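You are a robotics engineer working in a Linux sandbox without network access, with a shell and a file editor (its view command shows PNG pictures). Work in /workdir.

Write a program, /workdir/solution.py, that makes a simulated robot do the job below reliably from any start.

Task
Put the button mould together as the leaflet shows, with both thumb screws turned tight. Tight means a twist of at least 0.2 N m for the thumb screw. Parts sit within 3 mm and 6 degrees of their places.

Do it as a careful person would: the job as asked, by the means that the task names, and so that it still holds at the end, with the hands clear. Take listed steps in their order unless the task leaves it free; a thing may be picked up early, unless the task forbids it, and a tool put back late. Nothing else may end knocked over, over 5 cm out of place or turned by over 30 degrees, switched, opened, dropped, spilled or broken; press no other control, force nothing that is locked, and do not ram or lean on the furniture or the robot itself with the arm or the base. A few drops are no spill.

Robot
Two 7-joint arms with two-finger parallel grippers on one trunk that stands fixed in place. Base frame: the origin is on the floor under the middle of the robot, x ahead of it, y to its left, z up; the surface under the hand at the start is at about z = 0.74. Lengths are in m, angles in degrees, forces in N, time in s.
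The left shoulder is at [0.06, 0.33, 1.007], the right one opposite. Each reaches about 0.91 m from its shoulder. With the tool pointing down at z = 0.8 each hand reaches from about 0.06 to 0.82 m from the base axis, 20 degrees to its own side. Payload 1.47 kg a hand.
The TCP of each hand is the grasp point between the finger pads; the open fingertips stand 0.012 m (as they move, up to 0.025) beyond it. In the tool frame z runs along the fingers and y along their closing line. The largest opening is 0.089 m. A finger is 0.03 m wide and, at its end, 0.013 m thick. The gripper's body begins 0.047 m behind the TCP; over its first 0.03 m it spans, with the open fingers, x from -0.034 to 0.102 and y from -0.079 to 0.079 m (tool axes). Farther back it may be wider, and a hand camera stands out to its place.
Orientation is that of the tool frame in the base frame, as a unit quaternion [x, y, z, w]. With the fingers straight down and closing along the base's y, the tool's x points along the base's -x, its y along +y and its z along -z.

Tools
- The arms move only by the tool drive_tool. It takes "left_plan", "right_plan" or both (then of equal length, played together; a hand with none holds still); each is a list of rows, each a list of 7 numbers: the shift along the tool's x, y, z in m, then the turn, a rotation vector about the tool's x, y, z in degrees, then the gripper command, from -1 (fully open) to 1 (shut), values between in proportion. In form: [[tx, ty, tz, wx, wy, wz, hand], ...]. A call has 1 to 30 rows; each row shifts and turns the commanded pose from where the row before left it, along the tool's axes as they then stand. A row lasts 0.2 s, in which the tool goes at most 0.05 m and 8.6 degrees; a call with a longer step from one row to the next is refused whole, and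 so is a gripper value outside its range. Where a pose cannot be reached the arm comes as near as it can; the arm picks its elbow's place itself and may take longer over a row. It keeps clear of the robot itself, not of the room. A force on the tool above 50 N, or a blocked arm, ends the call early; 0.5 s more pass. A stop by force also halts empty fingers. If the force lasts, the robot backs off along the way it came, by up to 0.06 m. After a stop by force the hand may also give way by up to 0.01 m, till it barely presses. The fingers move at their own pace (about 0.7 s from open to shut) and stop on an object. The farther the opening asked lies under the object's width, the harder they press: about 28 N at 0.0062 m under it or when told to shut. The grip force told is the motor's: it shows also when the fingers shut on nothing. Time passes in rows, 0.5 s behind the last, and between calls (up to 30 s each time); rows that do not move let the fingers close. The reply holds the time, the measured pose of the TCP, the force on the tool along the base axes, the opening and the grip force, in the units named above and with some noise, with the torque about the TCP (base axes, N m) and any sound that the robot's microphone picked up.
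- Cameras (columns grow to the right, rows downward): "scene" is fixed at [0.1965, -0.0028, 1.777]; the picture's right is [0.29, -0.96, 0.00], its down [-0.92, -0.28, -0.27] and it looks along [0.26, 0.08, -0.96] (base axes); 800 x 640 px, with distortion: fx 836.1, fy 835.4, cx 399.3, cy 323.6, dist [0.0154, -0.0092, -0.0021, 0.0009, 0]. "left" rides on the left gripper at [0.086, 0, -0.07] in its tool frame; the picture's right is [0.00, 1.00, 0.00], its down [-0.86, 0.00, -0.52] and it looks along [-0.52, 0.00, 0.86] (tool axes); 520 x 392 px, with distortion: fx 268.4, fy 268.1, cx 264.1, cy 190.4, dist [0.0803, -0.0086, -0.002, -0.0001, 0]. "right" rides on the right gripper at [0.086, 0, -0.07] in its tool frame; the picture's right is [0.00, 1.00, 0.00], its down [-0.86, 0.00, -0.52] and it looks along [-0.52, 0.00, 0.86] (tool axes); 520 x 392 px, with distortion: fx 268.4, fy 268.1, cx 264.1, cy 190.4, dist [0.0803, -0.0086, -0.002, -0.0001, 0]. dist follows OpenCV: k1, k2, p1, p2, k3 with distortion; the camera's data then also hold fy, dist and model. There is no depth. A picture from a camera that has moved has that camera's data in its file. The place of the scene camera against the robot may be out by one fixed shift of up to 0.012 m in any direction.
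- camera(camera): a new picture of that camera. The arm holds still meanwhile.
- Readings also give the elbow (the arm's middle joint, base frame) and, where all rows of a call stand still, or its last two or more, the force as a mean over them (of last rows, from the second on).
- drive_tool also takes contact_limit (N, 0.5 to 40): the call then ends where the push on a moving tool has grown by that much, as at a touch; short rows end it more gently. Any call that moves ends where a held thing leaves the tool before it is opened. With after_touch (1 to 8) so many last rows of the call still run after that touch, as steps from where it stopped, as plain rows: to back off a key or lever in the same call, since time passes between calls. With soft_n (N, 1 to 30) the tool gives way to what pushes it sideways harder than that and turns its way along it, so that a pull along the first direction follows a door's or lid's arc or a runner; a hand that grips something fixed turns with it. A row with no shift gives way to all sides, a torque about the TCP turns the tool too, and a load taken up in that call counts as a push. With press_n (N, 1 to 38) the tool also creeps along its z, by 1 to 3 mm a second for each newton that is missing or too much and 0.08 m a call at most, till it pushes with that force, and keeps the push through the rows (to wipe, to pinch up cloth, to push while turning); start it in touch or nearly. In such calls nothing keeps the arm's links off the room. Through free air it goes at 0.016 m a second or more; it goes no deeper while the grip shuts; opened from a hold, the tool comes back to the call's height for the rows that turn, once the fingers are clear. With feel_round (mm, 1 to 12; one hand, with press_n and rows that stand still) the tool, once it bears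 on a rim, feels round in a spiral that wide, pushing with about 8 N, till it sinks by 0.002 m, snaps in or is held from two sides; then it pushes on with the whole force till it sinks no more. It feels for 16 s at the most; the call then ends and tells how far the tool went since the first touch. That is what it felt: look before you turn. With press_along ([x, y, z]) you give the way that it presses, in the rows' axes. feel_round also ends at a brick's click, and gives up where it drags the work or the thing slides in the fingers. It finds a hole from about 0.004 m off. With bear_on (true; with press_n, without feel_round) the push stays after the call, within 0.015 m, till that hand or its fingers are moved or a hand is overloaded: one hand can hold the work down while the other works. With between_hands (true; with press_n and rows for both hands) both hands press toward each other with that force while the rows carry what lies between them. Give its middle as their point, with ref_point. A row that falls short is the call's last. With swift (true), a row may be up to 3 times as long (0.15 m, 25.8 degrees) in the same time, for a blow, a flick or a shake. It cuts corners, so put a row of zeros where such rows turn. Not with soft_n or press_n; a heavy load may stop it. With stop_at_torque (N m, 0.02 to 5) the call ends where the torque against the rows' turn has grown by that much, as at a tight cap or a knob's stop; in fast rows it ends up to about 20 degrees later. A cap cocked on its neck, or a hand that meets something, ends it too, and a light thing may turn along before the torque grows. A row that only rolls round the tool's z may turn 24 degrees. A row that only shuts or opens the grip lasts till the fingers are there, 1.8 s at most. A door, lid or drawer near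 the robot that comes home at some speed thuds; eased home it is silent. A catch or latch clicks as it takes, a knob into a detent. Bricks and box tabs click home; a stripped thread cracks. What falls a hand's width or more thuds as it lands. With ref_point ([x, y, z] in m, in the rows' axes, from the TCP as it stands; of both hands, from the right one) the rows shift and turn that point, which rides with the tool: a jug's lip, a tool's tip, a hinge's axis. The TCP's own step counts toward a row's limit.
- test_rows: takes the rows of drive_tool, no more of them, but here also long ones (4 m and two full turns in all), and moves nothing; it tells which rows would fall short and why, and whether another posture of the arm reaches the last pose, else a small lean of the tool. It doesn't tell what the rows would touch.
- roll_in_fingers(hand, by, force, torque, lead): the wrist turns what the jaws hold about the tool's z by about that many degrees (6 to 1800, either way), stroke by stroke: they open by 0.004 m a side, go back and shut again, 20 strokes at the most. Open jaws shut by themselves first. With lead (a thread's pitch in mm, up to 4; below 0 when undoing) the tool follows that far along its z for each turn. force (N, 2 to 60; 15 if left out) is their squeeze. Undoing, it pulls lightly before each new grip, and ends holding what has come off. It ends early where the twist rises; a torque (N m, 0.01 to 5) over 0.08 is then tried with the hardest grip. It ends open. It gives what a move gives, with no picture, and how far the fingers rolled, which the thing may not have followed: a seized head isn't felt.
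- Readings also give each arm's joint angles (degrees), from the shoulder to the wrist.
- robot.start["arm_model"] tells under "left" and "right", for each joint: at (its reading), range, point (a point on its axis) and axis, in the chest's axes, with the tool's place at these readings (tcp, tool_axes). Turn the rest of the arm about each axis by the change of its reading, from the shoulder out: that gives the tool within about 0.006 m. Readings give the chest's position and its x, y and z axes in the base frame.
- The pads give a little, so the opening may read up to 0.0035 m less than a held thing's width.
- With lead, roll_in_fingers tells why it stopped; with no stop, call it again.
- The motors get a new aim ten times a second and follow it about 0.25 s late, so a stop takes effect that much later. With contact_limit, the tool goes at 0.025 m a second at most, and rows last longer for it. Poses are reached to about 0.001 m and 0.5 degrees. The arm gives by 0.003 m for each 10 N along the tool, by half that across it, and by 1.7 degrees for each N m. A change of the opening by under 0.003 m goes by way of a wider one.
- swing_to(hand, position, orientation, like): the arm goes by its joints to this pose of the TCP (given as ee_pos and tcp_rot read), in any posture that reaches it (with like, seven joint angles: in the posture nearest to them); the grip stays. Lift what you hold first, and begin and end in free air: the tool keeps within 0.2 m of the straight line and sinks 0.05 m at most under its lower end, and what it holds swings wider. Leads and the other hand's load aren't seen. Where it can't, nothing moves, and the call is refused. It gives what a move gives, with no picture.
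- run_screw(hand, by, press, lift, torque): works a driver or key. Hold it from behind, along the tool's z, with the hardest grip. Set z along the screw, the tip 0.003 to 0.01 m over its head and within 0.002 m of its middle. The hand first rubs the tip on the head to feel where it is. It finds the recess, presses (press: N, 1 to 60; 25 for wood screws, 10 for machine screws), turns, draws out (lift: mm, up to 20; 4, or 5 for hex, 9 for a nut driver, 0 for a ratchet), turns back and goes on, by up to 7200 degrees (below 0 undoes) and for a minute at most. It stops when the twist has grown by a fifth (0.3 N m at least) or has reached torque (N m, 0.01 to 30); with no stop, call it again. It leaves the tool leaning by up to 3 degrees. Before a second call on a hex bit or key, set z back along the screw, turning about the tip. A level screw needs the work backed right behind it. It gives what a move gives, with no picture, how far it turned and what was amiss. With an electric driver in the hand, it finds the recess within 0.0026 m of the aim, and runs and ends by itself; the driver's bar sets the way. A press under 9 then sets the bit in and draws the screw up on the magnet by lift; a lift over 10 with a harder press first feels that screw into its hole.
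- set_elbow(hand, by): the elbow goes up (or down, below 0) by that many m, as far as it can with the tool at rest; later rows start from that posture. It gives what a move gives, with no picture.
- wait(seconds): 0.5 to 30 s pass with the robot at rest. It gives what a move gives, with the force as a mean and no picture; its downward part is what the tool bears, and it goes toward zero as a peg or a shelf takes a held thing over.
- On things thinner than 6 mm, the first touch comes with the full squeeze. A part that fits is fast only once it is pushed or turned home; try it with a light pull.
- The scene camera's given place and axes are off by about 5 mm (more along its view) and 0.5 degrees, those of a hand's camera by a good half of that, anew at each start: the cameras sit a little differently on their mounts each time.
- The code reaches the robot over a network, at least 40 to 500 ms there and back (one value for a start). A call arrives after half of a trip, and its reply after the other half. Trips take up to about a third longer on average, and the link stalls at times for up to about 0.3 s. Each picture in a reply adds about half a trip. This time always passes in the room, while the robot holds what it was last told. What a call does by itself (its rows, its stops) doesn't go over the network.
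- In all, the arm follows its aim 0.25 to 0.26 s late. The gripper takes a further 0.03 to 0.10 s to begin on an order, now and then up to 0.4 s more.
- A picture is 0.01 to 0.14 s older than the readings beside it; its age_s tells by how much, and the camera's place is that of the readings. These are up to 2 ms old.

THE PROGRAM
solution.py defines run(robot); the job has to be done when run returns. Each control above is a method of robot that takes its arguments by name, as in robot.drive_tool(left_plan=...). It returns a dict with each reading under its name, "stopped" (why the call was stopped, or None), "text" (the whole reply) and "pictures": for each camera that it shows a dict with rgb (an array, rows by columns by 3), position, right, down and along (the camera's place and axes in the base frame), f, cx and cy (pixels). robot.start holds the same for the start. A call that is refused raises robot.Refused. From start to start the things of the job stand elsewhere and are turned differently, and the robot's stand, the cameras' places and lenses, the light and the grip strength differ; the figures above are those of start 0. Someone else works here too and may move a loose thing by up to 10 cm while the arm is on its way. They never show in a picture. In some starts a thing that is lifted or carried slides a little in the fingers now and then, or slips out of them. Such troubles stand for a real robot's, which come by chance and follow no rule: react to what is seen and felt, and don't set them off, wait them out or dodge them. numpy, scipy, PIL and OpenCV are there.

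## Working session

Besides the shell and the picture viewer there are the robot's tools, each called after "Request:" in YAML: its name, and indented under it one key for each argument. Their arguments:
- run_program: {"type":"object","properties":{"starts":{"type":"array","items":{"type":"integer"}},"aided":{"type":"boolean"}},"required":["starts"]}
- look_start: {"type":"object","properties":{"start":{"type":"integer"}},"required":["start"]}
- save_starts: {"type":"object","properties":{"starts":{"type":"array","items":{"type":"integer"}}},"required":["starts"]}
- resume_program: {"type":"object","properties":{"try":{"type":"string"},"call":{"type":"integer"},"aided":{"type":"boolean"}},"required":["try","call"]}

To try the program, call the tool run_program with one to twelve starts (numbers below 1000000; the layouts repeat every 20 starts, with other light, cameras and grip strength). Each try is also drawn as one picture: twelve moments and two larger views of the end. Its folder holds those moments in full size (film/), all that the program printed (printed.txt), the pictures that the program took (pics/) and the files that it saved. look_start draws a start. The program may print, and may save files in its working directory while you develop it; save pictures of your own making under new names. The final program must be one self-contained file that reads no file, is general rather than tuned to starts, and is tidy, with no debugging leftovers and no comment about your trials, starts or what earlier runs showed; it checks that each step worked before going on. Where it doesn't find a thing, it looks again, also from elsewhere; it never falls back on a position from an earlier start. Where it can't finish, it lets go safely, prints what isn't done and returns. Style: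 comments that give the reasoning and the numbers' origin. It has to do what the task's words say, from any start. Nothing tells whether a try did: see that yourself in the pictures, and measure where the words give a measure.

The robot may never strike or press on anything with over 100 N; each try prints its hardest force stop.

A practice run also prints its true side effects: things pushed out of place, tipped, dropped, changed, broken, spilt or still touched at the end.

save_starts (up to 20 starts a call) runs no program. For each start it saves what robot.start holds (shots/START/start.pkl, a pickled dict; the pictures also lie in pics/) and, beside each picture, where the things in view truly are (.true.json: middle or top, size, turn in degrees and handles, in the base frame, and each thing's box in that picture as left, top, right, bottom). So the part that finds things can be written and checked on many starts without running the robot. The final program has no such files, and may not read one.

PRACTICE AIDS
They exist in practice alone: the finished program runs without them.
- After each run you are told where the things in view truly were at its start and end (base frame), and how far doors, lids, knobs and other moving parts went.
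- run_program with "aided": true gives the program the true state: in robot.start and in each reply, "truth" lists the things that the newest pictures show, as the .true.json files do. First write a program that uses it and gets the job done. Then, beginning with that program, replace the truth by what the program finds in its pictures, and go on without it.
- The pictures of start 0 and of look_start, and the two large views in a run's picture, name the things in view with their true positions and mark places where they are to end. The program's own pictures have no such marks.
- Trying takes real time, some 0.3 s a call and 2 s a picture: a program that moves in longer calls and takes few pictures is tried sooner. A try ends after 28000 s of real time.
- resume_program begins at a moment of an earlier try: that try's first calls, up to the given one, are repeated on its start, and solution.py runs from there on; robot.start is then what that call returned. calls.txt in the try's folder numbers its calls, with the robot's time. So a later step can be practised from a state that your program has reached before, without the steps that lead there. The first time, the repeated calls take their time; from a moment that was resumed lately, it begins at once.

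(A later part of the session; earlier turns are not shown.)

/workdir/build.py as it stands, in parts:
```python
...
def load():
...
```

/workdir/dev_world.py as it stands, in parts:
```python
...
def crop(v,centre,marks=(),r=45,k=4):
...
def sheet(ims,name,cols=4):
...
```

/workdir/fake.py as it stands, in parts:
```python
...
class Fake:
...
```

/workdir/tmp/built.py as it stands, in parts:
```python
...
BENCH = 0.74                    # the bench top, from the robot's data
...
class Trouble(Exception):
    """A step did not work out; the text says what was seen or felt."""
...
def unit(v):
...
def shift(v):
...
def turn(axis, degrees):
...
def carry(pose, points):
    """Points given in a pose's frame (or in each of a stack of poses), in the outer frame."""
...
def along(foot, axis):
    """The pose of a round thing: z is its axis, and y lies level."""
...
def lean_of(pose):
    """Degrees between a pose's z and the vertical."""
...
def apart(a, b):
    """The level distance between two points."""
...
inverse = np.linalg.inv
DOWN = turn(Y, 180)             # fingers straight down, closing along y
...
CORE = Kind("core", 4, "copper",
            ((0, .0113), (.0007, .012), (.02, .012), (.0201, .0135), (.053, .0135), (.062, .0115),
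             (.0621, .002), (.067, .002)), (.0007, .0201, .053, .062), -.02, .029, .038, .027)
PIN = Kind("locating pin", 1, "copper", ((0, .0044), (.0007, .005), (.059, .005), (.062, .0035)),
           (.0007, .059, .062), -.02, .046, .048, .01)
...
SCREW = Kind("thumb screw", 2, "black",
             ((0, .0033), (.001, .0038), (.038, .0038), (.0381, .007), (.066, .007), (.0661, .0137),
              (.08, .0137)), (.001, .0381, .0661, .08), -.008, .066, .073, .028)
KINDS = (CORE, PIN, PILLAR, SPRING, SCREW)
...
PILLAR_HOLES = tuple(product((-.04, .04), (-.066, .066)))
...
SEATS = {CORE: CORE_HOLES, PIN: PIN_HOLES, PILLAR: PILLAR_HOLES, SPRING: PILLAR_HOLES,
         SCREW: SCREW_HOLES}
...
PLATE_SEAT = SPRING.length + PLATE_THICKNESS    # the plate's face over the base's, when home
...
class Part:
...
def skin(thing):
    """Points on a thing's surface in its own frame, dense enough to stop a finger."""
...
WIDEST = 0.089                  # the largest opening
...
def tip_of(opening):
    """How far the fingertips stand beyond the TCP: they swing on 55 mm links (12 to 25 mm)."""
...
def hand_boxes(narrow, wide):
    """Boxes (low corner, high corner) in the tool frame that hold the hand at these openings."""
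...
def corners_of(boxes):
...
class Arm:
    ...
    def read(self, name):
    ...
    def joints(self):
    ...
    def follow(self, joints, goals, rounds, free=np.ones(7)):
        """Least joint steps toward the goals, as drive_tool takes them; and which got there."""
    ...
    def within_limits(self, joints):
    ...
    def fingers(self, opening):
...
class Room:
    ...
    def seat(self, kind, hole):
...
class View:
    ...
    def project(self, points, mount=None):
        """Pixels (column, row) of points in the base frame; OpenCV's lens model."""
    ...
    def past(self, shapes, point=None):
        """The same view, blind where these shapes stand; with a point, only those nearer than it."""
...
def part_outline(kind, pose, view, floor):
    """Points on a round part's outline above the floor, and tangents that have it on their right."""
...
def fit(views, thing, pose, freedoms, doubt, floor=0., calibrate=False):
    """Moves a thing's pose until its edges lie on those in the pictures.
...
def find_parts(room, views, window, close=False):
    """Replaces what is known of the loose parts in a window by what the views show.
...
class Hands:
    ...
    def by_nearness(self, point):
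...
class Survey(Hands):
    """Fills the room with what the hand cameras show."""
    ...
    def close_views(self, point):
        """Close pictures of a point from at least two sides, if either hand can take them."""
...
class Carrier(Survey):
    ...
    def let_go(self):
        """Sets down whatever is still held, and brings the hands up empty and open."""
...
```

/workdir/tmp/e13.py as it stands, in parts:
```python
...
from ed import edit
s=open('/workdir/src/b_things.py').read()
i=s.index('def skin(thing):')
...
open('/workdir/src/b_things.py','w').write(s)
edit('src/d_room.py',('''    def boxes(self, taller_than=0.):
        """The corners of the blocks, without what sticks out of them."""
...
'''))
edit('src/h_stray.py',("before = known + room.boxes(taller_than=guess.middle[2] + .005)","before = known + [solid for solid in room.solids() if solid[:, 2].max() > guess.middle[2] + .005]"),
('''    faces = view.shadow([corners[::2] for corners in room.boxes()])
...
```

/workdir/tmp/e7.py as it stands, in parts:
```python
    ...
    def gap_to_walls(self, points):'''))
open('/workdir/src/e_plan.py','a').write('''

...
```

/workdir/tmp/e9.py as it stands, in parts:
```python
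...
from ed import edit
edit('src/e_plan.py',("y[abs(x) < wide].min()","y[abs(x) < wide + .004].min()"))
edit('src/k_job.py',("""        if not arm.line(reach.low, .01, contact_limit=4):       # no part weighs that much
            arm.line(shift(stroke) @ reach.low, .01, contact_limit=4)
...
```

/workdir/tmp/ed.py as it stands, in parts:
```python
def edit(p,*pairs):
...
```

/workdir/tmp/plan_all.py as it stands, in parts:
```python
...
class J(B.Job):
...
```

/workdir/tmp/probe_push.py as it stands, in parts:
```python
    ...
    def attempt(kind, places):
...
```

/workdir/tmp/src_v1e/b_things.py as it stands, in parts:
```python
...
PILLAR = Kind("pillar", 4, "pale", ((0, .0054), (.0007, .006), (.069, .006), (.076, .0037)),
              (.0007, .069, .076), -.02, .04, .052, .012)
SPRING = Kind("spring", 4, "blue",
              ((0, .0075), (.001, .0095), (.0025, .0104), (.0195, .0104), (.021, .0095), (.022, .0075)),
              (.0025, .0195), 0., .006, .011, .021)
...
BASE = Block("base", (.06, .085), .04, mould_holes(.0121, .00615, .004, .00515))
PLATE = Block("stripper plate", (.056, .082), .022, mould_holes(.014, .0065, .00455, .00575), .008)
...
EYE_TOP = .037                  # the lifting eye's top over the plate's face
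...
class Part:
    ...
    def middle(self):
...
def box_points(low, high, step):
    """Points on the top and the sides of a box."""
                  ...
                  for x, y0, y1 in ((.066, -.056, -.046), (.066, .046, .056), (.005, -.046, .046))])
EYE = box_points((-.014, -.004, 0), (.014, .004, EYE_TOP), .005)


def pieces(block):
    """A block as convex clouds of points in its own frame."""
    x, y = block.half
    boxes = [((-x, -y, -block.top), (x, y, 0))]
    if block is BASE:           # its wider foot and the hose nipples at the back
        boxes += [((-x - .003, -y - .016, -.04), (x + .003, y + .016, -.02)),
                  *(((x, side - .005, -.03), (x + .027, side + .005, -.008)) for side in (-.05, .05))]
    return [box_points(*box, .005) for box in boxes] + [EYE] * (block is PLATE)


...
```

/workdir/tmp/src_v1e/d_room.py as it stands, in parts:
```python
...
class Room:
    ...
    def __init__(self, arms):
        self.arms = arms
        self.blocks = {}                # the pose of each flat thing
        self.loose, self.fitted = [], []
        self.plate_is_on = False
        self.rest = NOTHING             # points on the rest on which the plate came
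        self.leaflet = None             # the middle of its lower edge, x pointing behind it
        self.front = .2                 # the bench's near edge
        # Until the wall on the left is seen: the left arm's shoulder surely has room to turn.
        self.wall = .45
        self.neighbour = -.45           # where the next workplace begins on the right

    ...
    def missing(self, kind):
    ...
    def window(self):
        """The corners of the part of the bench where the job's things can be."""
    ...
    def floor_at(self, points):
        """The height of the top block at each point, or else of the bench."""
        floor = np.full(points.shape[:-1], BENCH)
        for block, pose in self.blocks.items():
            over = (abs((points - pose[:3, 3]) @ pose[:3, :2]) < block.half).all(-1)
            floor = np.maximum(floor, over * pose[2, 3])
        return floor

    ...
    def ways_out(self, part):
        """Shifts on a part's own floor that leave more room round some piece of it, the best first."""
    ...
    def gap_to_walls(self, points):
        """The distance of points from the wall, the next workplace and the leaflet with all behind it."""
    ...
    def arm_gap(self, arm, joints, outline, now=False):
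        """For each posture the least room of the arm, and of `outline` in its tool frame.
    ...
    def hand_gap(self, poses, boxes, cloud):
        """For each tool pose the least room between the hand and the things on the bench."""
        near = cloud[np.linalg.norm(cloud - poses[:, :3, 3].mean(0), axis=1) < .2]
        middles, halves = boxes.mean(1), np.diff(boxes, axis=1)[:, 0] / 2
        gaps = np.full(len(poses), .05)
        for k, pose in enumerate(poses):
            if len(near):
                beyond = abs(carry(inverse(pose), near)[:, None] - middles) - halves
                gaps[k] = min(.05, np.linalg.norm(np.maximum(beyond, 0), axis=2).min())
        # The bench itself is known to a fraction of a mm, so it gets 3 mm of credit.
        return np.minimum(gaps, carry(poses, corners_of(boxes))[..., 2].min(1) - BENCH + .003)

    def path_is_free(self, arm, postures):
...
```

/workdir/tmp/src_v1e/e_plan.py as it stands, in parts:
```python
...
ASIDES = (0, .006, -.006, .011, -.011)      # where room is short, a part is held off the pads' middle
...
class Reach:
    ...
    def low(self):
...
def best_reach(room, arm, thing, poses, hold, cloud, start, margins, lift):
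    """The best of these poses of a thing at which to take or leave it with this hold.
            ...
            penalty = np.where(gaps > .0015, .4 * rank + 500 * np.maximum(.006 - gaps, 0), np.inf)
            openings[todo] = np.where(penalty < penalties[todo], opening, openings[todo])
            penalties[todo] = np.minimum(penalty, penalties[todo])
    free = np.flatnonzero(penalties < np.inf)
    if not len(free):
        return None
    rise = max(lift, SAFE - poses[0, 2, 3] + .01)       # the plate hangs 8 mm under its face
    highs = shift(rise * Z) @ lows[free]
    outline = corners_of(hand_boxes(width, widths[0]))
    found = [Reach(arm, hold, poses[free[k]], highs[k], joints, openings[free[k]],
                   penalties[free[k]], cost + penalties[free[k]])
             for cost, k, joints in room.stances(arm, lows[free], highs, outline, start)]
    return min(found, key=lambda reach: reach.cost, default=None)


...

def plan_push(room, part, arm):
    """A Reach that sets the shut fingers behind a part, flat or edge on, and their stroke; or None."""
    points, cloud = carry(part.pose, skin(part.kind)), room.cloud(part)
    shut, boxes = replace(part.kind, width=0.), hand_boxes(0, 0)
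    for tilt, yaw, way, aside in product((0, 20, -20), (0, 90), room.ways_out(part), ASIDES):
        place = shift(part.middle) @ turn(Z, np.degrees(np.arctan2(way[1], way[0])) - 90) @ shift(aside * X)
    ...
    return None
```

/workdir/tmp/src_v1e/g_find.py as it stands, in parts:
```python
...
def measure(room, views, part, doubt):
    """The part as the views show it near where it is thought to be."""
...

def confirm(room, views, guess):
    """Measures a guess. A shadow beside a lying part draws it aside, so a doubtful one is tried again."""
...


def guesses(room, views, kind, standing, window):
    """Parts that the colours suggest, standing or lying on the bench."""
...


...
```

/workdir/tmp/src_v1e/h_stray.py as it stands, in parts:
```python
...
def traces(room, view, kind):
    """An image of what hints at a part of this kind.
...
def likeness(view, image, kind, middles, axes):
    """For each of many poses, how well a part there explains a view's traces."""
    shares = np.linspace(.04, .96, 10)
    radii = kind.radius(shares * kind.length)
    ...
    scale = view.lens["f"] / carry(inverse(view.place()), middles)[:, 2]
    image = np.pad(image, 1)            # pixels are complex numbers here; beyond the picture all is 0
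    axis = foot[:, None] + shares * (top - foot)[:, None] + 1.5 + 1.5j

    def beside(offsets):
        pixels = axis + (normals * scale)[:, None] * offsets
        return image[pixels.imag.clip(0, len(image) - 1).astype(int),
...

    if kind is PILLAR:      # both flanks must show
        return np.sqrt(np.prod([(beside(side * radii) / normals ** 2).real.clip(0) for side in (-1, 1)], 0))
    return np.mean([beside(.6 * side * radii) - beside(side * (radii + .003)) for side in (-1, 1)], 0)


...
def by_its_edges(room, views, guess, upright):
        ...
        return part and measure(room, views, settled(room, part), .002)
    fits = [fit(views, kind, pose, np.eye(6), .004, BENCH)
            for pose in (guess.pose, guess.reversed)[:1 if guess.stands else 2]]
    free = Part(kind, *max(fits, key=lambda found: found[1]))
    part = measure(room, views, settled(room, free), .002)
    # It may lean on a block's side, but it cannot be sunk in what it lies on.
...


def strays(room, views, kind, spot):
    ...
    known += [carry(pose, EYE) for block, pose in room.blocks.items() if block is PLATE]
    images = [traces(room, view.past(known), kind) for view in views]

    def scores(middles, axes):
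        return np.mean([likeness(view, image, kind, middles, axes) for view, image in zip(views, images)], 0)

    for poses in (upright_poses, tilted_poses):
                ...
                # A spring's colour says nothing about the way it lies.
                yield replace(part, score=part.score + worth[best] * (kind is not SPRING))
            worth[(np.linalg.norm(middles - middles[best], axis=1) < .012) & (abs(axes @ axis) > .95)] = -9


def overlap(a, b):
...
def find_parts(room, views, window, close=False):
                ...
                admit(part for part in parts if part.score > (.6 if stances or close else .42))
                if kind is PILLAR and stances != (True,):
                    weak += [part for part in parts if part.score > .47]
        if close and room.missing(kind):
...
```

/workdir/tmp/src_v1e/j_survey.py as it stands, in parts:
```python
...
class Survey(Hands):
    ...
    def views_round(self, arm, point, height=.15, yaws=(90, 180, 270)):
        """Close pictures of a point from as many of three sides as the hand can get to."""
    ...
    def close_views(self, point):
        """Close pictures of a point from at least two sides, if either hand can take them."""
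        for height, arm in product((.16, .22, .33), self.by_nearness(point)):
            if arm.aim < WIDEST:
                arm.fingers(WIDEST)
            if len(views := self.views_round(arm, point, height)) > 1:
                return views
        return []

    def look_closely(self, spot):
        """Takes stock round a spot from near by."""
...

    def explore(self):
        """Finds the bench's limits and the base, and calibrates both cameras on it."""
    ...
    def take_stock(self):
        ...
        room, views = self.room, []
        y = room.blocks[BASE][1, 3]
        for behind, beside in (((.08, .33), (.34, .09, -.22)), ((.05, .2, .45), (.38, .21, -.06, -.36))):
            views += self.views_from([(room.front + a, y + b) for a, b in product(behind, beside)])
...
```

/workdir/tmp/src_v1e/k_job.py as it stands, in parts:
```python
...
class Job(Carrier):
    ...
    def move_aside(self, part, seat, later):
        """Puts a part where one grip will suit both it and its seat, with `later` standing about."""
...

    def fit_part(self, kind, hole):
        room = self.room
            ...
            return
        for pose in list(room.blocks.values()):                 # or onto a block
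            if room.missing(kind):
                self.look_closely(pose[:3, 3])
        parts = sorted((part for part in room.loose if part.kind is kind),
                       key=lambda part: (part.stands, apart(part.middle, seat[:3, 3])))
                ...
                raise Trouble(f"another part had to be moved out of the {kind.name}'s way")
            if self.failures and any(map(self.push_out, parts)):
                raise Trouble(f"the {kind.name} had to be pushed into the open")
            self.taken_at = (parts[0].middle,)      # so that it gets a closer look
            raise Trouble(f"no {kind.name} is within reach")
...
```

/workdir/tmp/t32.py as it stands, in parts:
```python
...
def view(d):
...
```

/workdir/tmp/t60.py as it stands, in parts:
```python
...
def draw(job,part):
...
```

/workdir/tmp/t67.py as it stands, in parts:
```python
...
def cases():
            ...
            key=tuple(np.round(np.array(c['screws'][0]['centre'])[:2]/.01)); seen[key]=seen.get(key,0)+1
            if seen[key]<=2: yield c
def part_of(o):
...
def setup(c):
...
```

View /workdir/tmp/m.png

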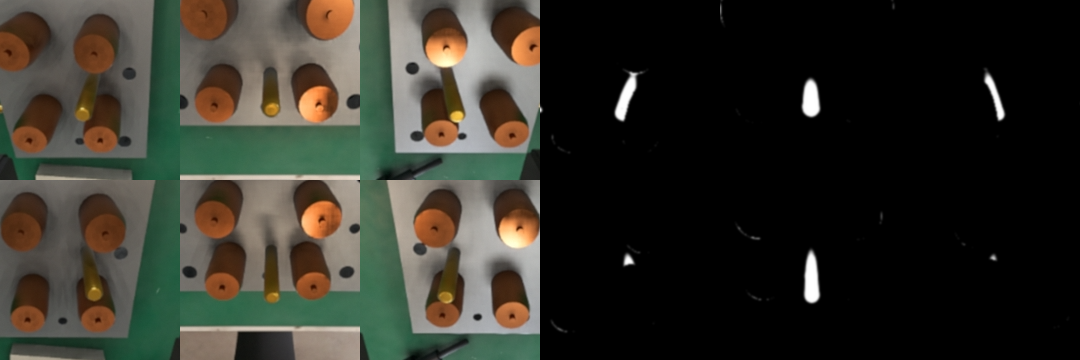

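```bash
cd /workdir; cat > tmp/e14.py <<'E'
import sys; sys.path.insert(0,'/workdir/tmp')
from ed import edit
edit('src/b_things.py',('''def pieces(block):
    """A block as convex clouds of points in its own frame."""
    x, y = block.half
    boxes = [((-x, -y, -block.top), (x, y, 0))]
    if block is BASE:           # its wider foot and the hose nipples at the back
        boxes += [((-x - .003, -y - .016, -.04), (x + .003, y + .016, -.02)),
                  *(((x, side - .005, -.03), (x + .027, side + .005, -.008)) for side in (-.05, .05))]
    return [box_points(*box, .005) for box in boxes] + [EYE] * (block is PLATE)
''','''def tiers(block):
    """Half the width and length of a block's level faces, and their height. The base has a wider foot."""
    return [(*block.half, 0)] + [(.063, .101, -.02)] * (block is BASE)


def pieces(block):
    """A block as convex clouds of points in its own frame."""
    boxes = [box_points((-x, -y, -block.top), (x, y, z), .005) for x, y, z in tiers(block)]
    return boxes + {PLATE: [EYE], BASE: NIPPLES}.get(block, [])
'''),
('''EYE = box_points((-.014, -.004, 0), (.014, .004, EYE_TOP), .005)
''','''EYE = box_points((-.014, -.004, 0), (.014, .004, EYE_TOP), .005)
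# The hose nipples at the base's back.
NIPPLES = [box_points((.06, y - .005, -.03), (.087, y + .005, -.008), .005) for y in (-.05, .05)]
'''))
edit('src/d_room.py',('''            over = (abs((points - pose[:3, 3]) @ pose[:3, :2]) < block.half).all(-1)
            floor = np.maximum(floor, over * pose[2, 3])
''','''            off = abs((points - pose[:3, 3]) @ pose[:3, :2])
            for x, y, z in tiers(block):
                floor = np.maximum(floor, ((off[..., 0] < x) & (off[..., 1] < y)) * (pose[2, 3] + z))
'''),
('''        self.loose, self.fitted = [], []
''','''        self.loose, self.fitted = [], []
        self.leads = []                 # finds that were too doubtful to count
'''))
edit('src/h_stray.py',
('''    """For each of many poses, how well a part there explains a view's traces."""
''','''    """For each of many poses, how well a part there explains a view's traces, and how much of it shows."""
'''),
('''    image = np.pad(image, 1)            # pixels are complex numbers here; beyond the picture all is 0
    axis = foot[:, None] + shares * (top - foot)[:, None] + 1.5 + 1.5j

    def beside(offsets):
''','''    image = np.pad(image, 1)            # pixels are complex numbers here; beyond the picture all is 0
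    axis = foot[:, None] + shares * (top - foot)[:, None] + 1.5 + 1.5j

    def beside(offsets, image=image):
'''),
('''        return np.sqrt(np.prod([(beside(side * radii) / normals ** 2).real.clip(0) for side in (-1, 1)], 0))
    return np.mean([beside(.6 * side * radii) - beside(side * (radii + .003)) for side in (-1, 1)], 0)
''','''        flanks = [(beside(side * radii) / normals ** 2).real.clip(0) for side in (-1, 1)]
        return np.sqrt(np.prod(flanks, 0)), np.ones(len(axes))
    contrasts = [beside(.6 * side * radii) - beside(side * (radii + .003)) for side in (-1, 1)]
    return np.mean(contrasts, 0), beside(0, np.pad(view.clear, 1))
'''),
('''    images = [traces(room, view.past(known), kind) for view in views]

    def scores(middles, axes):
        return np.mean([likeness(view, image, kind, middles, axes) for view, image in zip(views, images)], 0)
''','''    images = [(view, traces(room, view, kind)) for view in (view.past(known) for view in views)]

    def scores(middles, axes):
        # A place takes more than one view to tell; and the wood round the mat is coloured like brass.
        total, shown = np.sum([likeness(*image, kind, middles, axes) for image in images], 0)
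        return total / np.maximum(shown, 1.3) * (middles[:, :2] > np.add(room.window[0], .005)).all(1)
'''),
('''                yield replace(part, score=part.score + worth[best] * (kind is not SPRING))
''','''                yield replace(part, score=part.score + worth[best] * (kind is not SPRING))
            else:
                room.leads.append(replace(guess, score=worth[best]))
'''),
('''                if kind is PILLAR and stances != (True,):
''','''                room.leads += [part for part in parts if stances and .4 < part.score <= .6]
                if kind is PILLAR and stances != (True,):
'''))
edit('src/j_survey.py',('''        for height, arm in product((.16, .22, .33), self.by_nearness(point)):
            if arm.aim < WIDEST:
                arm.fingers(WIDEST)
            if len(views := self.views_round(arm, point, height)) > 1:
                return views
        return []
''','''        # By the wall or the leaflet there is no room for the hand, so it stands off toward the bench's middle.
        ways = [turn(Z, angle)[:3, 0] for angle in (270, 225, 180, 135, 90)]
        away = max(ways, key=lambda way: self.room.gap_to_walls(point + .1 * way))
        for height, off, arm in product((.16, .22, .33), (0, .04, .08), self.by_nearness(point)):
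            if arm.aim < WIDEST:
                arm.fingers(WIDEST)
            if len(views := self.views_round(arm, point + off * away, height)) > 1:
                return views
        return []
'''),
('''    def explore(self):''','''    def search(self, kind):
        """Looks closely for a lost part: at the best leads, on each block, then at the leads found there."""
        room, done = self.room, []
        for blocks in ([], [*room.blocks.values()]):
            for pose in blocks:
                if room.missing(kind):
                    self.look_closely(pose[:3, 3])
            goal = len(done) + 2
            for lead in sorted(room.leads, key=lambda lead: -lead.score):
                new = all(apart(lead.middle, spot) > .04 for spot in done)
                if room.missing(kind) and lead.kind is kind and new and len(done) < goal:
                    done.append(lead.middle)
                    self.look_closely(lead.middle)

    def explore(self):'''),
('''        y = room.blocks[BASE][1, 3]
''','''        y, room.leads = room.blocks[BASE][1, 3], []
'''))
edit('src/k_job.py',('''        for pose in list(room.blocks.values()):                 # or onto a block
            if room.missing(kind):
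                self.look_closely(pose[:3, 3])
''','''        self.search(kind)
'''))
E
python3 tmp/e14.py; ulimit -v 1900000; export OMP_NUM_THREADS=1; sed -i 's/            if seen\[key\]<=2: yield c/            if seen[key]<=3: yield c/' tmp/t67.py; (timeout 570 python3 tmp/t67.py 0 2 > tmp/o0.txt 2>&1 & timeout 570 python3 tmp/t67.py 1 2 > tmp/o1.txt 2>&1; wait); sort tmp/o0.txt tmp/o1.txt > tmp/after4.txt; wc -l tmp/after4.txt; grep -E "MISS|FALSE|Error|^027" tmp/after4.txt; grep -oE "[a-z]+ [0-9.]+mm" tmp/after4.txt | sort -k2 -n | tail -4
```

```text
54 tmp/after4.txt
027_start223 1153 crew MISSED 
027_start223 1159 crew MISSED 
027_start223 1166 crew MISSED 
027_start224 333  pin 0.3mm 0/0 s1.97 
027_start224 339  pin 1.3mm 0/0 s1.63 
crew 1.2mm
pin 1.3mm
pin 1.4mm
ring 3.0mm
```

```bash
cd /workdir; grep ring tmp/after4.txt; cat > tmp/t80.py <<'E'
import sys; sys.path.insert(0,'/workdir'); sys.path.insert(0,'/workdir/tmp')
from t67 import *
B.NOTES=True; B.KINDS=(SCREW,); ims=[]
for c in pickle.load(open('tmp/close_027_start223.pkl','rb'))[1:]:
    room,views=setup(c); o=c['screws'][0]; spot=c['spot'][:2]
    def at(yaw,tilt=76):
        a=np.array([np.cos(np.radians(yaw))*np.sin(np.radians(tilt)),np.sin(np.radians(yaw))*np.sin(np.radians(tilt)),np.cos(np.radians(tilt))]); return along(o['centre']-.04*a,a)
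    pose,score=max((fit(views,SCREW,at(y),np.eye(6),.004,BENCH) for y in range(60,130,10)),key=lambda f:f[1]); t=Part(SCREW,pose); print(o['centre'],t.middle,lean_of(pose),score)
    I=[traces(room,v,SCREW) for v in views]; print([np.round(likeness(v,i,SCREW,t.middle[None],t.pose[None,:3,2]),2).ravel().tolist() for v,i in zip(views,I)])
    find_parts(room,views,(spot-.06,spot+.06),close=True)
    ims+=[crop(v,t.middle,[(carry(t.pose,part_outline(SCREW,t.pose,v,BENCH)[0])[::3],(0,255,255))],r=90,k=1) for v in views if abs(v.project(t.middle[None])-(260,196)).max()<265]
    while len(ims)%3: ims.append(ims[0]*0)
sheet(ims,'tmp/m.png',6)
E
ulimit -v 3000000; export OMP_NUM_THREADS=1; timeout 300 python3 tmp/t80.py 2>&1 | cut -c1-200
```

```text
022_start206 501 ring 3.0mm 90/110 s0.75 
022_start207 315 ring 0.4mm 90/90 s0.81 
022_start208 365 ring 0.9mm 90/90 s0.71 
[0.375, 0.14, 0.766] [0.38 0.14 0.77] 76.06283922408218 0.7142857142857143
[[0.18, 1.0], [0.44, 1.0], [0.0, 0.0]]
NOTE thumb screw (False,) []
NOTE stray thumb screw tilted_poses 0.57 [379.0, 72.0, 808.0] 11
NOTE   -> (0.18, 13)
[0.375, 0.14, 0.766] [0.38 0.14 0.77] 75.7537471441857 0.85785536159601
[[0.49, 0.6], [0.55, 1.0], [0.49, 1.0]]
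NOTE thumb screw (False,) []
NOTE stray thumb screw tilted_poses 0.7 [376.0, 133.0, 764.0] 63
NOTE   -> (0.46, 66)
NOTE stray thumb screw tilted_poses 0.62 [377.0, 132.0, 764.0] 83
NOTE   -> (0.43, 83)
```

```bash
cd /workdir; cat > tmp/t81.py <<'E'
import sys; sys.path.insert(0,'/workdir'); sys.path.insert(0,'/workdir/tmp')
from t67 import *
import time
B.KINDS=(SCREW,); G=[]
old=B.by_its_edges
def spy(room,views,guess,up): G.append((views,guess)); return old(room,views,guess,up)
B.by_its_edges=spy
c=pickle.load(open('tmp/close_027_start223.pkl','rb'))[2]
room,views=setup(c); o=c['screws'][0]; spot=c['spot'][:2]; find_parts(room,views,(spot-.06,spot+.06),close=True)
for views,g in G:
    print('guess',g.middle*1000,lean_of(g.pose))
    for name,pose,d in [('plain',g.pose,.004),('wide',g.pose,.008),('wider',g.pose,.012)]+[(f'z{z}',g.pose@shift(z*Z),.004) for z in (-.006,.006)]+[(f'p{a}',g.pose@shift(.04*Z)@turn(Y,a)@shift(-.04*Z),.004) for a in (-10,10)]:
        t=time.time(); p=Part(SCREW,*fit(views,SCREW,pose,np.eye(6),d,BENCH)); q=Part(SCREW,*fit(views,SCREW,p.pose,np.eye(6),.004,BENCH))
        print('  ',name,np.round(p.middle*1000),round(lean_of(p.pose)),round(p.score,2),'again',np.round(q.middle*1000),round(q.score,2),f'{time.time()-t:.1f}s')
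E
ulimit -v 3000000; export OMP_NUM_THREADS=1; timeout 300 python3 tmp/t81.py 2>&1 | cut -c1-200
```

```text
guess [376.44 133.3  764.21] 63.14396609245535
   plain [375. 133. 762.] 66 0.46 again [375. 133. 762.] 0.47 0.9s
   wide [374. 130. 756.] 66 0.42 again [375. 130. 756.] 0.43 0.8s
   wider [375. 134. 753.] 59 0.42 again [375. 134. 753.] 0.43 0.8s
   z-0.006 [376. 129. 764.] 65 0.35 again [376. 130. 763.] 0.38 0.8s
   z0.006 [374. 137. 760.] 69 0.53 again [374. 139. 762.] 0.6 0.8s
   p-10 [376. 134. 761.] 53 0.33 again [376. 135. 759.] 0.36 0.8s
   p10 [376. 135. 763.] 73 0.57 again [376. 139. 765.] 0.84 0.9s
guess [376.8  131.88 763.81] 82.55269363912154
   plain [376. 131. 762.] 83 0.43 again [376. 131. 762.] 0.43 0.9s
   wide [376. 139. 765.] 76 0.85 again [376. 139. 765.] 0.86 0.8s
   wider [376. 139. 765.] 76 0.85 again [376. 139. 765.] 0.85 0.7s
   z-0.006 [377. 125. 763.] 80 0.38 again [377. 126. 762.] 0.44 0.8s
   z0.006 [376. 139. 765.] 76 0.86 again [376. 139. 765.] 0.86 0.8s
   p-10 [376. 130. 762.] 71 0.43 again [376. 128. 759.] 0.45 0.8s
   p10 [376. 132. 759.] 87 0.48 again [376. 132. 759.] 0.48 0.8s
```

```bash
cd /workdir; cat > tmp/e15.py <<'E'
import sys; sys.path.insert(0,'/workdir/tmp')
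from ed import edit
s=open('/workdir/src/g_find.py').read()
i,j=s.index('def confirm('),s.index('def guesses(')
s=s[:i]+'''def confirm(room, views, guess, free=False):
    """Measures a guess, on its floor or `free` in space.

    Shadows draw a fallen part's guess aside, so a doubtful fit is jolted and tried again.
    """
    def refit(pose):
        if free:
            return Part(guess.kind, *fit(views, guess.kind, pose, np.eye(6), .004, BENCH))
        return measure(room, views, Part(guess.kind, pose), .004)

    middle = shift(guess.kind.length / 2 * Z)
    jolts = [shift(.005 * way) for way in (Y, -Y, Z, -Z)]
    jolts += [middle @ turn(Y, pitch) @ inverse(middle) for pitch in (-10, 10) if free]
    first = best = refit(guess.pose)
    for _ in range(1 + free):
        if not guess.stands and .4 < best.score < .7:
            best = max([best, *(refit(best.pose @ jolt) for jolt in jolts)], key=lambda part: part.score)
    return best if best.score > .7 else first


'''+s[j:]
open('/workdir/src/g_find.py','w').write(s)
edit('src/h_stray.py',('''    fits = [fit(views, kind, pose, np.eye(6), .004, BENCH)
            for pose in (guess.pose, guess.reversed)[:1 if guess.stands else 2]]
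    free = Part(kind, *max(fits, key=lambda found: found[1]))
''','''    ways = (guess,) if guess.stands else (guess, Part(kind, guess.reversed))
    free = max((confirm(room, views, way, free=True) for way in ways), key=lambda part: part.score)
'''))
E
python3 tmp/e15.py; ulimit -v 1900000; export OMP_NUM_THREADS=1; (python3 tmp/t67.py 0 2 > tmp/o0.txt 2>&1 & python3 tmp/t67.py 1 2 > tmp/o1.txt 2>&1; wait); sort tmp/o0.txt tmp/o1.txt > tmp/after5.txt; wc -l tmp/after5.txt; grep -E "MISS|FALSE|Error|^027" tmp/after5.txt; grep -oE "[a-z]+ [0-9.]+mm" tmp/after5.txt | sort -k2 -n | tail -4
```

```text
54 tmp/after5.txt
027_start223 1153 crew 1.1mm 78/76 s1.46 
027_start223 1159 crew MISSED 
027_start223 1166 crew 1.2mm 76/76 s1.56 
027_start224 333  pin 0.3mm 0/0 s1.97 
027_start224 339  pin 1.3mm 0/0 s1.63 
crew 1.2mm
pin 1.3mm
pin 1.4mm
ring 3.0mm
```

```bash
cd /workdir; cat tmp/t57.py tmp/t56.py | head -90; cat fake.py | head -60
```

```text
"""Planning stress: a pin, pillar or core lies fallen near where it stood."""
import sys; sys.path.insert(0,'/workdir'); sys.path.insert(0,'/workdir/tmp')
from t56 import *
def fallen(seed):
    r=np.random.default_rng(seed); s=int(r.integers(20)); kind=[PIN,PILLAR,PILLAR,CORE][r.integers(4)]
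    job=J(fake.Fake(B,s)); job.s=s; job.explore(); room=job.room
    for k in KINDS:
        if k is kind: break
        room.fitted+=[Part(k,room.seat(k,h)) for h in SEATS[k]]
        room.loose=[p for p in room.loose if p.kind is not k]
    own=[p for p in room.loose if p.kind is kind]; part=own[r.integers(len(own))]; n=kind.count-1
    for p,h in zip([p for p in own if p is not part],SEATS[kind][::-1]): room.loose.remove(p); room.fitted.append(Part(kind,room.seat(kind,h)))
    cloud=room.cloud(part); tree=cKDTree(cloud[:,:2])
    for _ in range(900):
        a=r.uniform(0,2*np.pi); mid=part.middle+r.uniform(.02,.12)*np.array([np.cos(a),np.sin(a),0])
        pose=lying_pose(kind,shift(mid)@turn(Z,r.uniform(0,360)))
        pts=carry(pose,skin(kind)); gap=tree.query(pts[:,:2])[0].min(); wall=room.gap_to_walls(pts).min()
        if min(gap,wall)>.003 and pts[:,0].min()>room.front and room.floor_at(mid)==BENCH: break
    else: return None
    part.pose=pose; room.missing=lambda k:0
    return job,kind,SEATS[kind][::-1][n],part,f'{seed} L{s} {kind.name} at {part.middle[:2].round(3)} gap {1000*gap:.0f} wall {1000*wall:.0f}:'
if __name__=='__main__':
  for seed in range(int(sys.argv[1]),int(sys.argv[2])) if len(sys.argv)==3 else map(int,sys.argv[1:]):
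    got=fallen(seed)
    if got: attempt(*got)
import sys; sys.path.insert(0,'/workdir'); sys.path.insert(0,'/workdir/tmp')
from t50 import *
def attempt(job,kind,hole,part,text):
    t=time.time(); log=[]
    for job.failures in range(1,7):
        notes.clear()
        try: job.fit_part(kind,hole); log.append('ok'); text+=' '+' '.join(n[1] for n in notes if n[0]=='move'); break
        except B.Trouble as e:
            p=[n for n in notes if n[0]=='push']
            if not p and ('free way' in str(e) or 'another part' in str(e)): log.append(str(e)[:14]); job.let_go(); continue
            if not p: log.append('FAIL '+str(e)); break
            stroke=p[0][-1]; part.pose=shift(stroke-.004*unit(stroke))@part.pose; log.append(f'push {np.round(stroke[:2]*1000)} t{p[0][4]}'); job.let_go()
    print(text,log,round(time.time()-t),flush=True)
if __name__=='__main__':
  for seed in range(int(sys.argv[1]),int(sys.argv[2])) if len(sys.argv)==3 else map(int,sys.argv[1:]):
    got=setup(seed,[CORE,SPRING,SPRING,SCREW])
    if got: attempt(*got)
"""Kinematic stand-in for the robot, to catch bugs before spending simulator time."""
import pickle, numpy as np, sys, importlib.util
from scipy.spatial.transform import Rotation
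class Refused(Exception): pass
class Fake:
    Refused=Refused
    def __init__(s,S,start):
        s.start=pickle.load(open(f'/workdir/shots/{start}/start.pkl','rb')); s.S=S
        s.r={k:v for k,v in s.start.items() if k not in('pictures','arm_model')}
        s.arms={h:S.Arm(s,s.r,h) for h in('left','right')}
    def set(s,h,q):
        P=s.arms[h].forward(q[None])[0][0]
        s.r[h+'_ee_pos']=P[:3,3].round(4).tolist(); s.r[h+'_tcp_rot']=Rotation.from_matrix(P[:3,:3]).as_quat().tolist(); s.r[h+'_joint angles']=np.degrees(q).tolist()
    def reply(s): return dict(s.r,stopped=None,text='',pictures={})
    def swing_to(s,hand,position,orientation,like):
        s.set(hand,np.radians(like)); s.r['time']+=3; return s.reply()
    def drive_tool(s,left_plan=None,right_plan=None,**k):
        h='left' if left_plan else 'right'; a=s.arms[h]; P=a.pose; q=a.joints[None]
        rows=left_plan or right_plan; assert len(rows)<=30
        for row in rows:
            assert np.linalg.norm(row[:3])<=.05 and np.linalg.norm(row[3:6])<=8.6,row
            P=P@s.S.nudge(np.r_[row[:3],np.radians(row[3:6])]); q,ok=a.follow(q,P[None],8)
            if not ok[0]: print("   short",h,P[:3,3].round(3),np.degrees(q).round())
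        s.set(h,q[0]); s.r[h+'_opening']=(1-row[6])/2*.089; s.r['time']+=.2*len(rows)+.7
        return s.reply()
    def camera(s,camera): return dict(pictures={camera:s.start['pictures'][camera]},stopped=None,text='')
    def roll_in_fingers(s,**k): return dict(s.reply(),stopped='the twist at the wrist rose to the torque asked for')
if __name__=='__main__':
    import solution as S, os
    os.chdir('tmp')
    for k in sys.argv[1:]: S.LOG.clear(); S.run(Fake(S,int(k)))
```

```bash
cd /workdir; cat tmp/t50.py | head -70
```

```text
"""Planning stress: a loose part is moved by up to 10 cm to beside something. t50.py first last [kinds]"""
import sys; sys.path.insert(0,'/workdir'); sys.path.insert(0,'/workdir/tmp')
from plan_all import *
from scipy.spatial import cKDTree
J.look_closely=lambda s,spot:None
def setup(seed,kinds):
    r=np.random.default_rng(seed); s=int(r.integers(20)); kind=kinds[r.integers(len(kinds))]
    job=J(fake.Fake(B,s)); job.s=s; job.explore(); room=job.room
    for k in KINDS:
        if k is kind: break
        room.fitted+=[Part(k,room.seat(k,h)) for h in SEATS[k]]
        room.loose=[p for p in room.loose if p.kind is not k]
    if kind is SCREW: room.blocks[PLATE]=room.blocks[BASE]@shift(PLATE_SEAT*Z); room.plate_is_on=True
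    own=[p for p in room.loose if p.kind is kind]; part=own[r.integers(len(own))]
    n=kind.count-1 if r.random()<.6 else int(r.integers(kind.count))
    others=[p for p in own if p is not part]
    for p,h in zip(others[:n],SEATS[kind][::-1]): room.loose.remove(p); room.fitted.append(Part(kind,room.seat(kind,h)))
    hole=SEATS[kind][::-1][n]
    cloud=room.cloud(part); tree=cKDTree(cloud[:,:2])
    for _ in range(400):
        a=r.uniform(0,2*np.pi); d=r.uniform(.02,.1)
        mid=part.middle+d*np.array([np.cos(a),np.sin(a),0])
        pose=shift((*mid[:2],BENCH)) if part.stands else lying_pose(kind,shift(mid)@turn(Z,np.degrees(np.arctan2(part.pose[1,2],part.pose[0,2]))+r.uniform(-40,40)))
        pts=carry(pose,skin(kind)); gap=tree.query(pts[:,:2])[0].min(); wall=room.gap_to_walls(pts).min()
        if min(gap,wall)>.003 and pts[:,0].min()>room.front and min(gap,wall)<.03: break
    else: return None
    # only this part is on offer
    for p in others[n:]: p.kind=B.replace(kind)
    part.pose=pose; room.missing=lambda k:0
    near=cloud[tree.query(pts[:,:2])[1][tree.query(pts[:,:2])[0].argmin()]]
    what='wall/leaflet' if wall<gap else next((b.name for b,p in room.blocks.items() if cKDTree(carry(p,skin(b))).query(near)[0]<1e-6),'part/rest')
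    return job,kind,hole,part,f'{seed} L{s} {kind.name} {n+1} at {part.middle[:2].round(3)} gap {1000*min(gap,wall):.0f} to {what}:'
if __name__=='__main__':
  kinds=[{'core':CORE,'spring':SPRING,'screw':SCREW}[k] for k in sys.argv[3:]] or [CORE,SPRING,SPRING,SCREW]
  for seed in range(int(sys.argv[1]),int(sys.argv[2])):
    got=setup(seed,kinds)
    if not got: continue
    job,kind,hole,part,text=got; notes.clear(); t=time.time()
    try: job.fit_part(kind,hole); res='ok'
    except B.Trouble as e: res='FAIL '+str(e)
    print(text,res,round(time.time()-t),' '.join(n[1] for n in notes if n[0]=='move'),flush=True)
```

```bash
cd /workdir; sed -n 1,60p tmp/plan_all.py; cat > tmp/t82.py <<'E'
"""The end scenes of run 027, for the planner."""
import sys; sys.path.insert(0,'/workdir'); sys.path.insert(0,'/workdir/tmp')
from t60 import *
def axis(yaw,tilt): y,t=np.radians([yaw,tilt]); return np.array([np.cos(y)*np.sin(t),np.sin(y)*np.sin(t),np.cos(t)])
C={'220a':(CORE,(.388,.431,.7535),23,90,3),'220b':(CORE,(.388,.431,.7535),-157,90,3),'222':(SPRING,(.453,.497,.7504),-22,90,3),'223':(SCREW,(.375,.14,.766),85,76,1),
   '224':(PIN,(.522,-.012,.811),0,0,0),'225':(SCREW,(.431,-.035,.7497),-85,81,1)}
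def scene27(key):
    run='027_start'+key[:3]; s=int(key[:3])%20; kind,at,yaw,tilt,n=C[key]
    job=J(fake.Fake(B,s)); job.s=s; job.explore(); room=job.room
    d=pickle.load(open(f'tmp/world_{run}.pkl','rb')); room.front,room.wall,room.neighbour,room.leaflet=d['lim']
    for k in KINDS:
        room.loose=[p for p in room.loose if p.kind is not k]
        room.fitted+=[Part(k,shift(.007*Z*(k is SCREW))@room.seat(k,h)) for h in SEATS[k][::-1][:n if k is kind else 9]]
        if k is kind: break
    if kind is SCREW: room.blocks[PLATE]=room.blocks[BASE]@shift(PLATE_SEAT*Z); room.plate_is_on=True
    a=axis(yaw,tilt); part=Part(kind,along(at-kind.length/2*a,a)); room.loose.append(part); room.missing=lambda k:0
    return job,kind,SEATS[kind][0],part,key
if __name__=='__main__':
    ims=[]
    for key in sys.argv[1:]:
        sc=scene27(key); ims.append(draw(sc[0],sc[3])); print('close views',len(B.Survey.close_views(sc[0],sc[3].middle)),end=' '); sc[0].let_go(); attempt(*sc)
    cv2.imwrite(f'tmp/m{sys.argv[1]}.png',np.hstack(ims))
E
ulimit -v 1900000; export OMP_NUM_THREADS=1; (timeout 550 python3 tmp/t82.py 220a 220b 222 > tmp/o0.txt 2>&1 & timeout 550 python3 tmp/t82.py 223 224 225 > tmp/o1.txt 2>&1; wait); cat tmp/o0.txt tmp/o1.txt | cut -c1-300
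```

```text
"""Runs the whole job on the kinematic stand-in with true places instead of pictures."""
import sys; sys.path.insert(0,'/workdir')
from dev_world import *
import built as B, fake, time
def layout(job,s):
    T=truth(s); room=job.room
    pil=sorted([o for o in T if o['name']=='guide pillar'],key=lambda o:o['centre'][1])
    pl=next(o for o in T if o['name']=='stripper plate'); pin=next(o for o in T if 'pin' in o['name'])
    bx,by=BASES[s%20]
    room.front,room.wall,room.neighbour=bx-.14,by+.492,by-.51
    room.leaflet=shift((bx+.255,by+.02,BENCH))
    room.blocks={BASE:shift((bx,by,.78)),PLATE:shift((*pl['centre'][:2],.762))@turn(Z,pl['yaw']+90),STAND:shift((*pin['centre'][:2],.78))@turn(Z,pin['yaw']-90),
      RACK:shift((*np.mean([o['centre'][:2] for o in pil],0),.758))@turn(Z,pil[0]['yaw']-90)@shift((.028,0,0))}
    room.rest=carry(room.blocks[PLATE],REST)
    for o in T:
        k=NAMES.get(o['name'])
        if k: room.loose.append(Part(k,lying_pose(k,shift(o['centre'])@turn(Z,o['yaw']-90)) if k is SCREW else shift((*o['centre'][:2],BENCH))))
    back=max(p.middle[0]+.05 for p in room.loose if abs(p.middle[1]-by)<.22); room.leaflet[0,3]=max(room.leaflet[0,3],back)
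BASES={0:(.44,-.01),1:(.54,-.01),2:(.39,.04),3:(.39,-.01),4:(.54,-.01),5:(.34,.04),6:(.34,-.01),7:(.39,-.01),8:(.44,.09),9:(.34,.04),10:(.54,-.01),11:(.34,-.01),12:(.44,.04),13:(.44,-.01),14:(.39,-.01),15:(.54,-.01),16:(.39,-.01),17:(.34,-.01),18:(.44,-.01),19:(.44,-.01)}
class J(B.Job):
    def explore(self):
        layout(self,self.s)
        self.make_room()
    def take_stock(self): pass
    def check(self,arm,thing,pose,doubt): return pose
    def look(self,arm): return 1
    def seen_at(self,views,thing,seat): return seat
B.Arm.holds=lambda s,t:True
B.fit=lambda views,thing,pose,*a,**k:(pose,1.)
notes=[]
_move=B.Carrier.move
def move(self,thing,take,leave,depth=0.):
    notes.append(('move',f"{thing.name.split()[-1][:3]}{thing.width*1000:.0f}{take.arm.side[0].upper()}{180-lean_of(take.low):.0f}/{180-lean_of(leave.low):.0f}:{take.cost+leave.cost:.0f}"+('' if depth else '*'),180-lean_of(take.low)>1 or take.cost+leave.cost>3 or not depth)); return _move(self,thing,take,leave,depth)
B.Carrier.move=move
B.note=lambda *a: notes.append(a)
if __name__=='__main__':
  for s in map(int,sys.argv[1:]):
    notes.clear(); t=time.time(); job=J(fake.Fake(B,s)); job.s=s
    res=job.assemble()
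    print(s,res[:1] or 'ok',round(time.time()-t),' '.join(n[1] for n in notes if n[0]=='move' and n[2]),flush=True)
close views 2 220a ['FAIL no core is within reach'] 58
close views 2 220b ['FAIL no core is within reach'] 61
close views 3 222 ['FAIL no spring is within reach'] 48
close views 3 223 scr28L34/42:2 ['ok'] 3
close views 3 224 pin10R0/0:2 ['ok'] 5
close views 3 225 scr28L15/66:4 ['ok'] 2
```

```bash
cd /workdir; cp -r src tmp/src_v1f; cat > tmp/e16.py <<'E'
import sys; sys.path.insert(0,'/workdir/tmp')
from ed import edit
s=open('/workdir/src/e_plan.py').read()
s=s[:s.index('def plan_push(')]+'''def standoff(pose, boxes, points, way):
    """How far a hand must draw back against a way to be 3 mm behind points, if it meets any of them."""
    boxes = boxes + np.array([[-.003], [.003]])
    ends = (boxes[:, None] - carry(inverse(pose), points)[:, None]) / (unit(way) @ pose[:3, :3] + 1e-9)
    enter, leave = ends.min(2).max(-1), ends.max(2).min(-1)
    return leave[leave > enter].max(initial=0)


# How the tool may lean for a push: forward, then sideways. Leaning forward, it rakes a part off a wall.
PUSH_LEANS = ((0, 0), (20, 0), (-20, 0), (35, 0), (0, 20), (0, -20), (20, 20), (20, -20))


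def plan_push(room, part, arm):
    """A Reach that sets the shut fingers behind a part, flat or edge on, and their stroke; or None."""
    cloud, floor = room.cloud(part), room.floor_at(part.middle)
    # The fingers come straight down, so they cannot tuck under the part.
    points = np.vstack([carry(part.pose, skin(part.kind)) - drop * Z for drop in (0, .006, .012)])
    shut, boxes, ways = replace(part.kind, width=0.), hand_boxes(0, 0), room.ways_out(part)
    ways += [way / 2 for way in ways if np.linalg.norm(way) > .04]
    corners, heights = corners_of(boxes), (floor + .003, min(part.middle[2], floor + .012))
    for height, (tilt, roll), yaw, way, aside in product(heights, PUSH_LEANS, (0, 180, 90, 270), ways, ASIDES):
        hold = turn(X, -tilt) @ turn(Y, roll) @ turn(Z, yaw) @ DOWN @ shift(-tip_of(0) * Z)
        start = shift(part.middle) @ turn(Z, np.degrees(np.arctan2(way[1], way[0])) - 90) @ shift(aside * X)
        start[2, 3] = height - carry(hold, corners)[:, 2].min()
        back = standoff(start @ hold, boxes, points, way)
        start, stroke = shift(-back * unit(way)) @ start, way + .003 * unit(way)
        lows = np.array([shift(share * stroke) @ start @ hold for share in (0, 1, .8, .6, .4, .2)])
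        if not back or any(room.hand_gap(low[None], boxes, cloud) < .0015 for low in lows):
            continue
        if reach := best_reach(room, arm, shut, start[None], hold, cloud, arm.joints, (0,), .1):
            end, reached = arm.follow(reach.joints[None], lows[1:2], 8)
            if reached & arm.within_limits(end) & (room.arm_gap(arm, end, corners) > .008):
                return reach, stroke
    return None
'''
open('/workdir/src/e_plan.py','w').write(s)
edit('src/e_plan.py',('''    outline = corners_of(hand_boxes(width, widths[0]))
''','''    outline = corners_of(hand_boxes(width, widths[-1]))
'''))
edit('src/d_room.py',('''        # The bench itself is known to a fraction of a mm, so it gets 3 mm of credit.
        return np.minimum(gaps, carry(poses, corners_of(boxes))[..., 2].min(1) - BENCH + .003)
''','''        # The bench is known to a fraction of a mm and gets 3 mm of credit; the walls are known less well.
        corners = carry(poses, corners_of(boxes))
        return np.minimum(gaps, np.minimum(corners[..., 2] - BENCH + .003,
                                           self.gap_to_walls(corners) - .0065).min(1))
'''),
('''        """For each tool pose the least room between the hand and the things on the bench."""''','''        """For each tool pose the least room between the hand and all that is round it."""'''))
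edit('src/k_job.py',('''    def fit_part(self, kind, hole):''','''    def lift_out(self, part):
        """A lying spring is as long as it is wide, so it can be taken from any side as if it stood."""
        if part.kind is not SPRING or part.stands:
            return False
        lying, part.pose = part.pose, shift(part.middle - SPRING.width / 2 * Z)
        moved = self.move_aside(part, self.room.seat(SPRING, PILLAR_HOLES[0]), self.room.cloud(part))
        part.pose = lying
        return moved

    def fit_part(self, kind, hole):'''),
('''            if self.failures and any(map(self.push_out, parts)):
                raise Trouble(f"the {kind.name} had to be pushed into the open")
''','''            if self.failures and (any(map(self.lift_out, parts)) or any(map(self.push_out, parts))):
                raise Trouble(f"the {kind.name} had to be brought into the open")
'''))
edit('tmp/t56.py',("""            if not p and ('free way'""","""            if not p and 'brought' in str(e): log.append('lifted out'); break
            if not p and ('free way'"""))
E
python3 tmp/e16.py; ulimit -v 1900000; export OMP_NUM_THREADS=1; (timeout 550 python3 tmp/t82.py 220a 220b 222 > tmp/o0.txt 2>&1 & (timeout 200 python3 tmp/t82.py 223 224 225; timeout 350 python3 tmp/t61.py) > tmp/o1.txt 2>&1; wait); cat tmp/o0.txt tmp/o1.txt | cut -c1-300
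```

```text
close views 2 220a cor67L20/20:4* cor27L36/54:4 ['push [52. -9.] t20', 'ok'] 29
close views 2 220b cor67L20/20:3* cor27L36/54:4 ['push [ 62. -11.] t20', 'ok'] 28
close views 3 222 ['lifted out'] 6
close views 3 223 scr28L34/42:2 ['ok'] 2
close views 3 224 pin10R0/0:2 ['ok'] 4
close views 3 225 scr28L15/66:4 ['ok'] 2
024_start213 scr8L9/9:2* scr28L27/54:2 ['push [-83.   0.] t0', 'ok'] 22
024_start215 scr28R15/66:2 ['push [ -0. -93.] t0', 'ok'] 11
024_start217 pin10L9/9:3* pin10R36/54:6 ['push [-19. -33.] t0', 'ok'] 20
54 L6 locating pin at [ 0.57 -0.02] gap 12 wall 3: pin10R0/0:2* pin10R36/54:6 ['push [-15. -40.] t35', 'push [ -19. -106.] t20', 'ok'] 28
```

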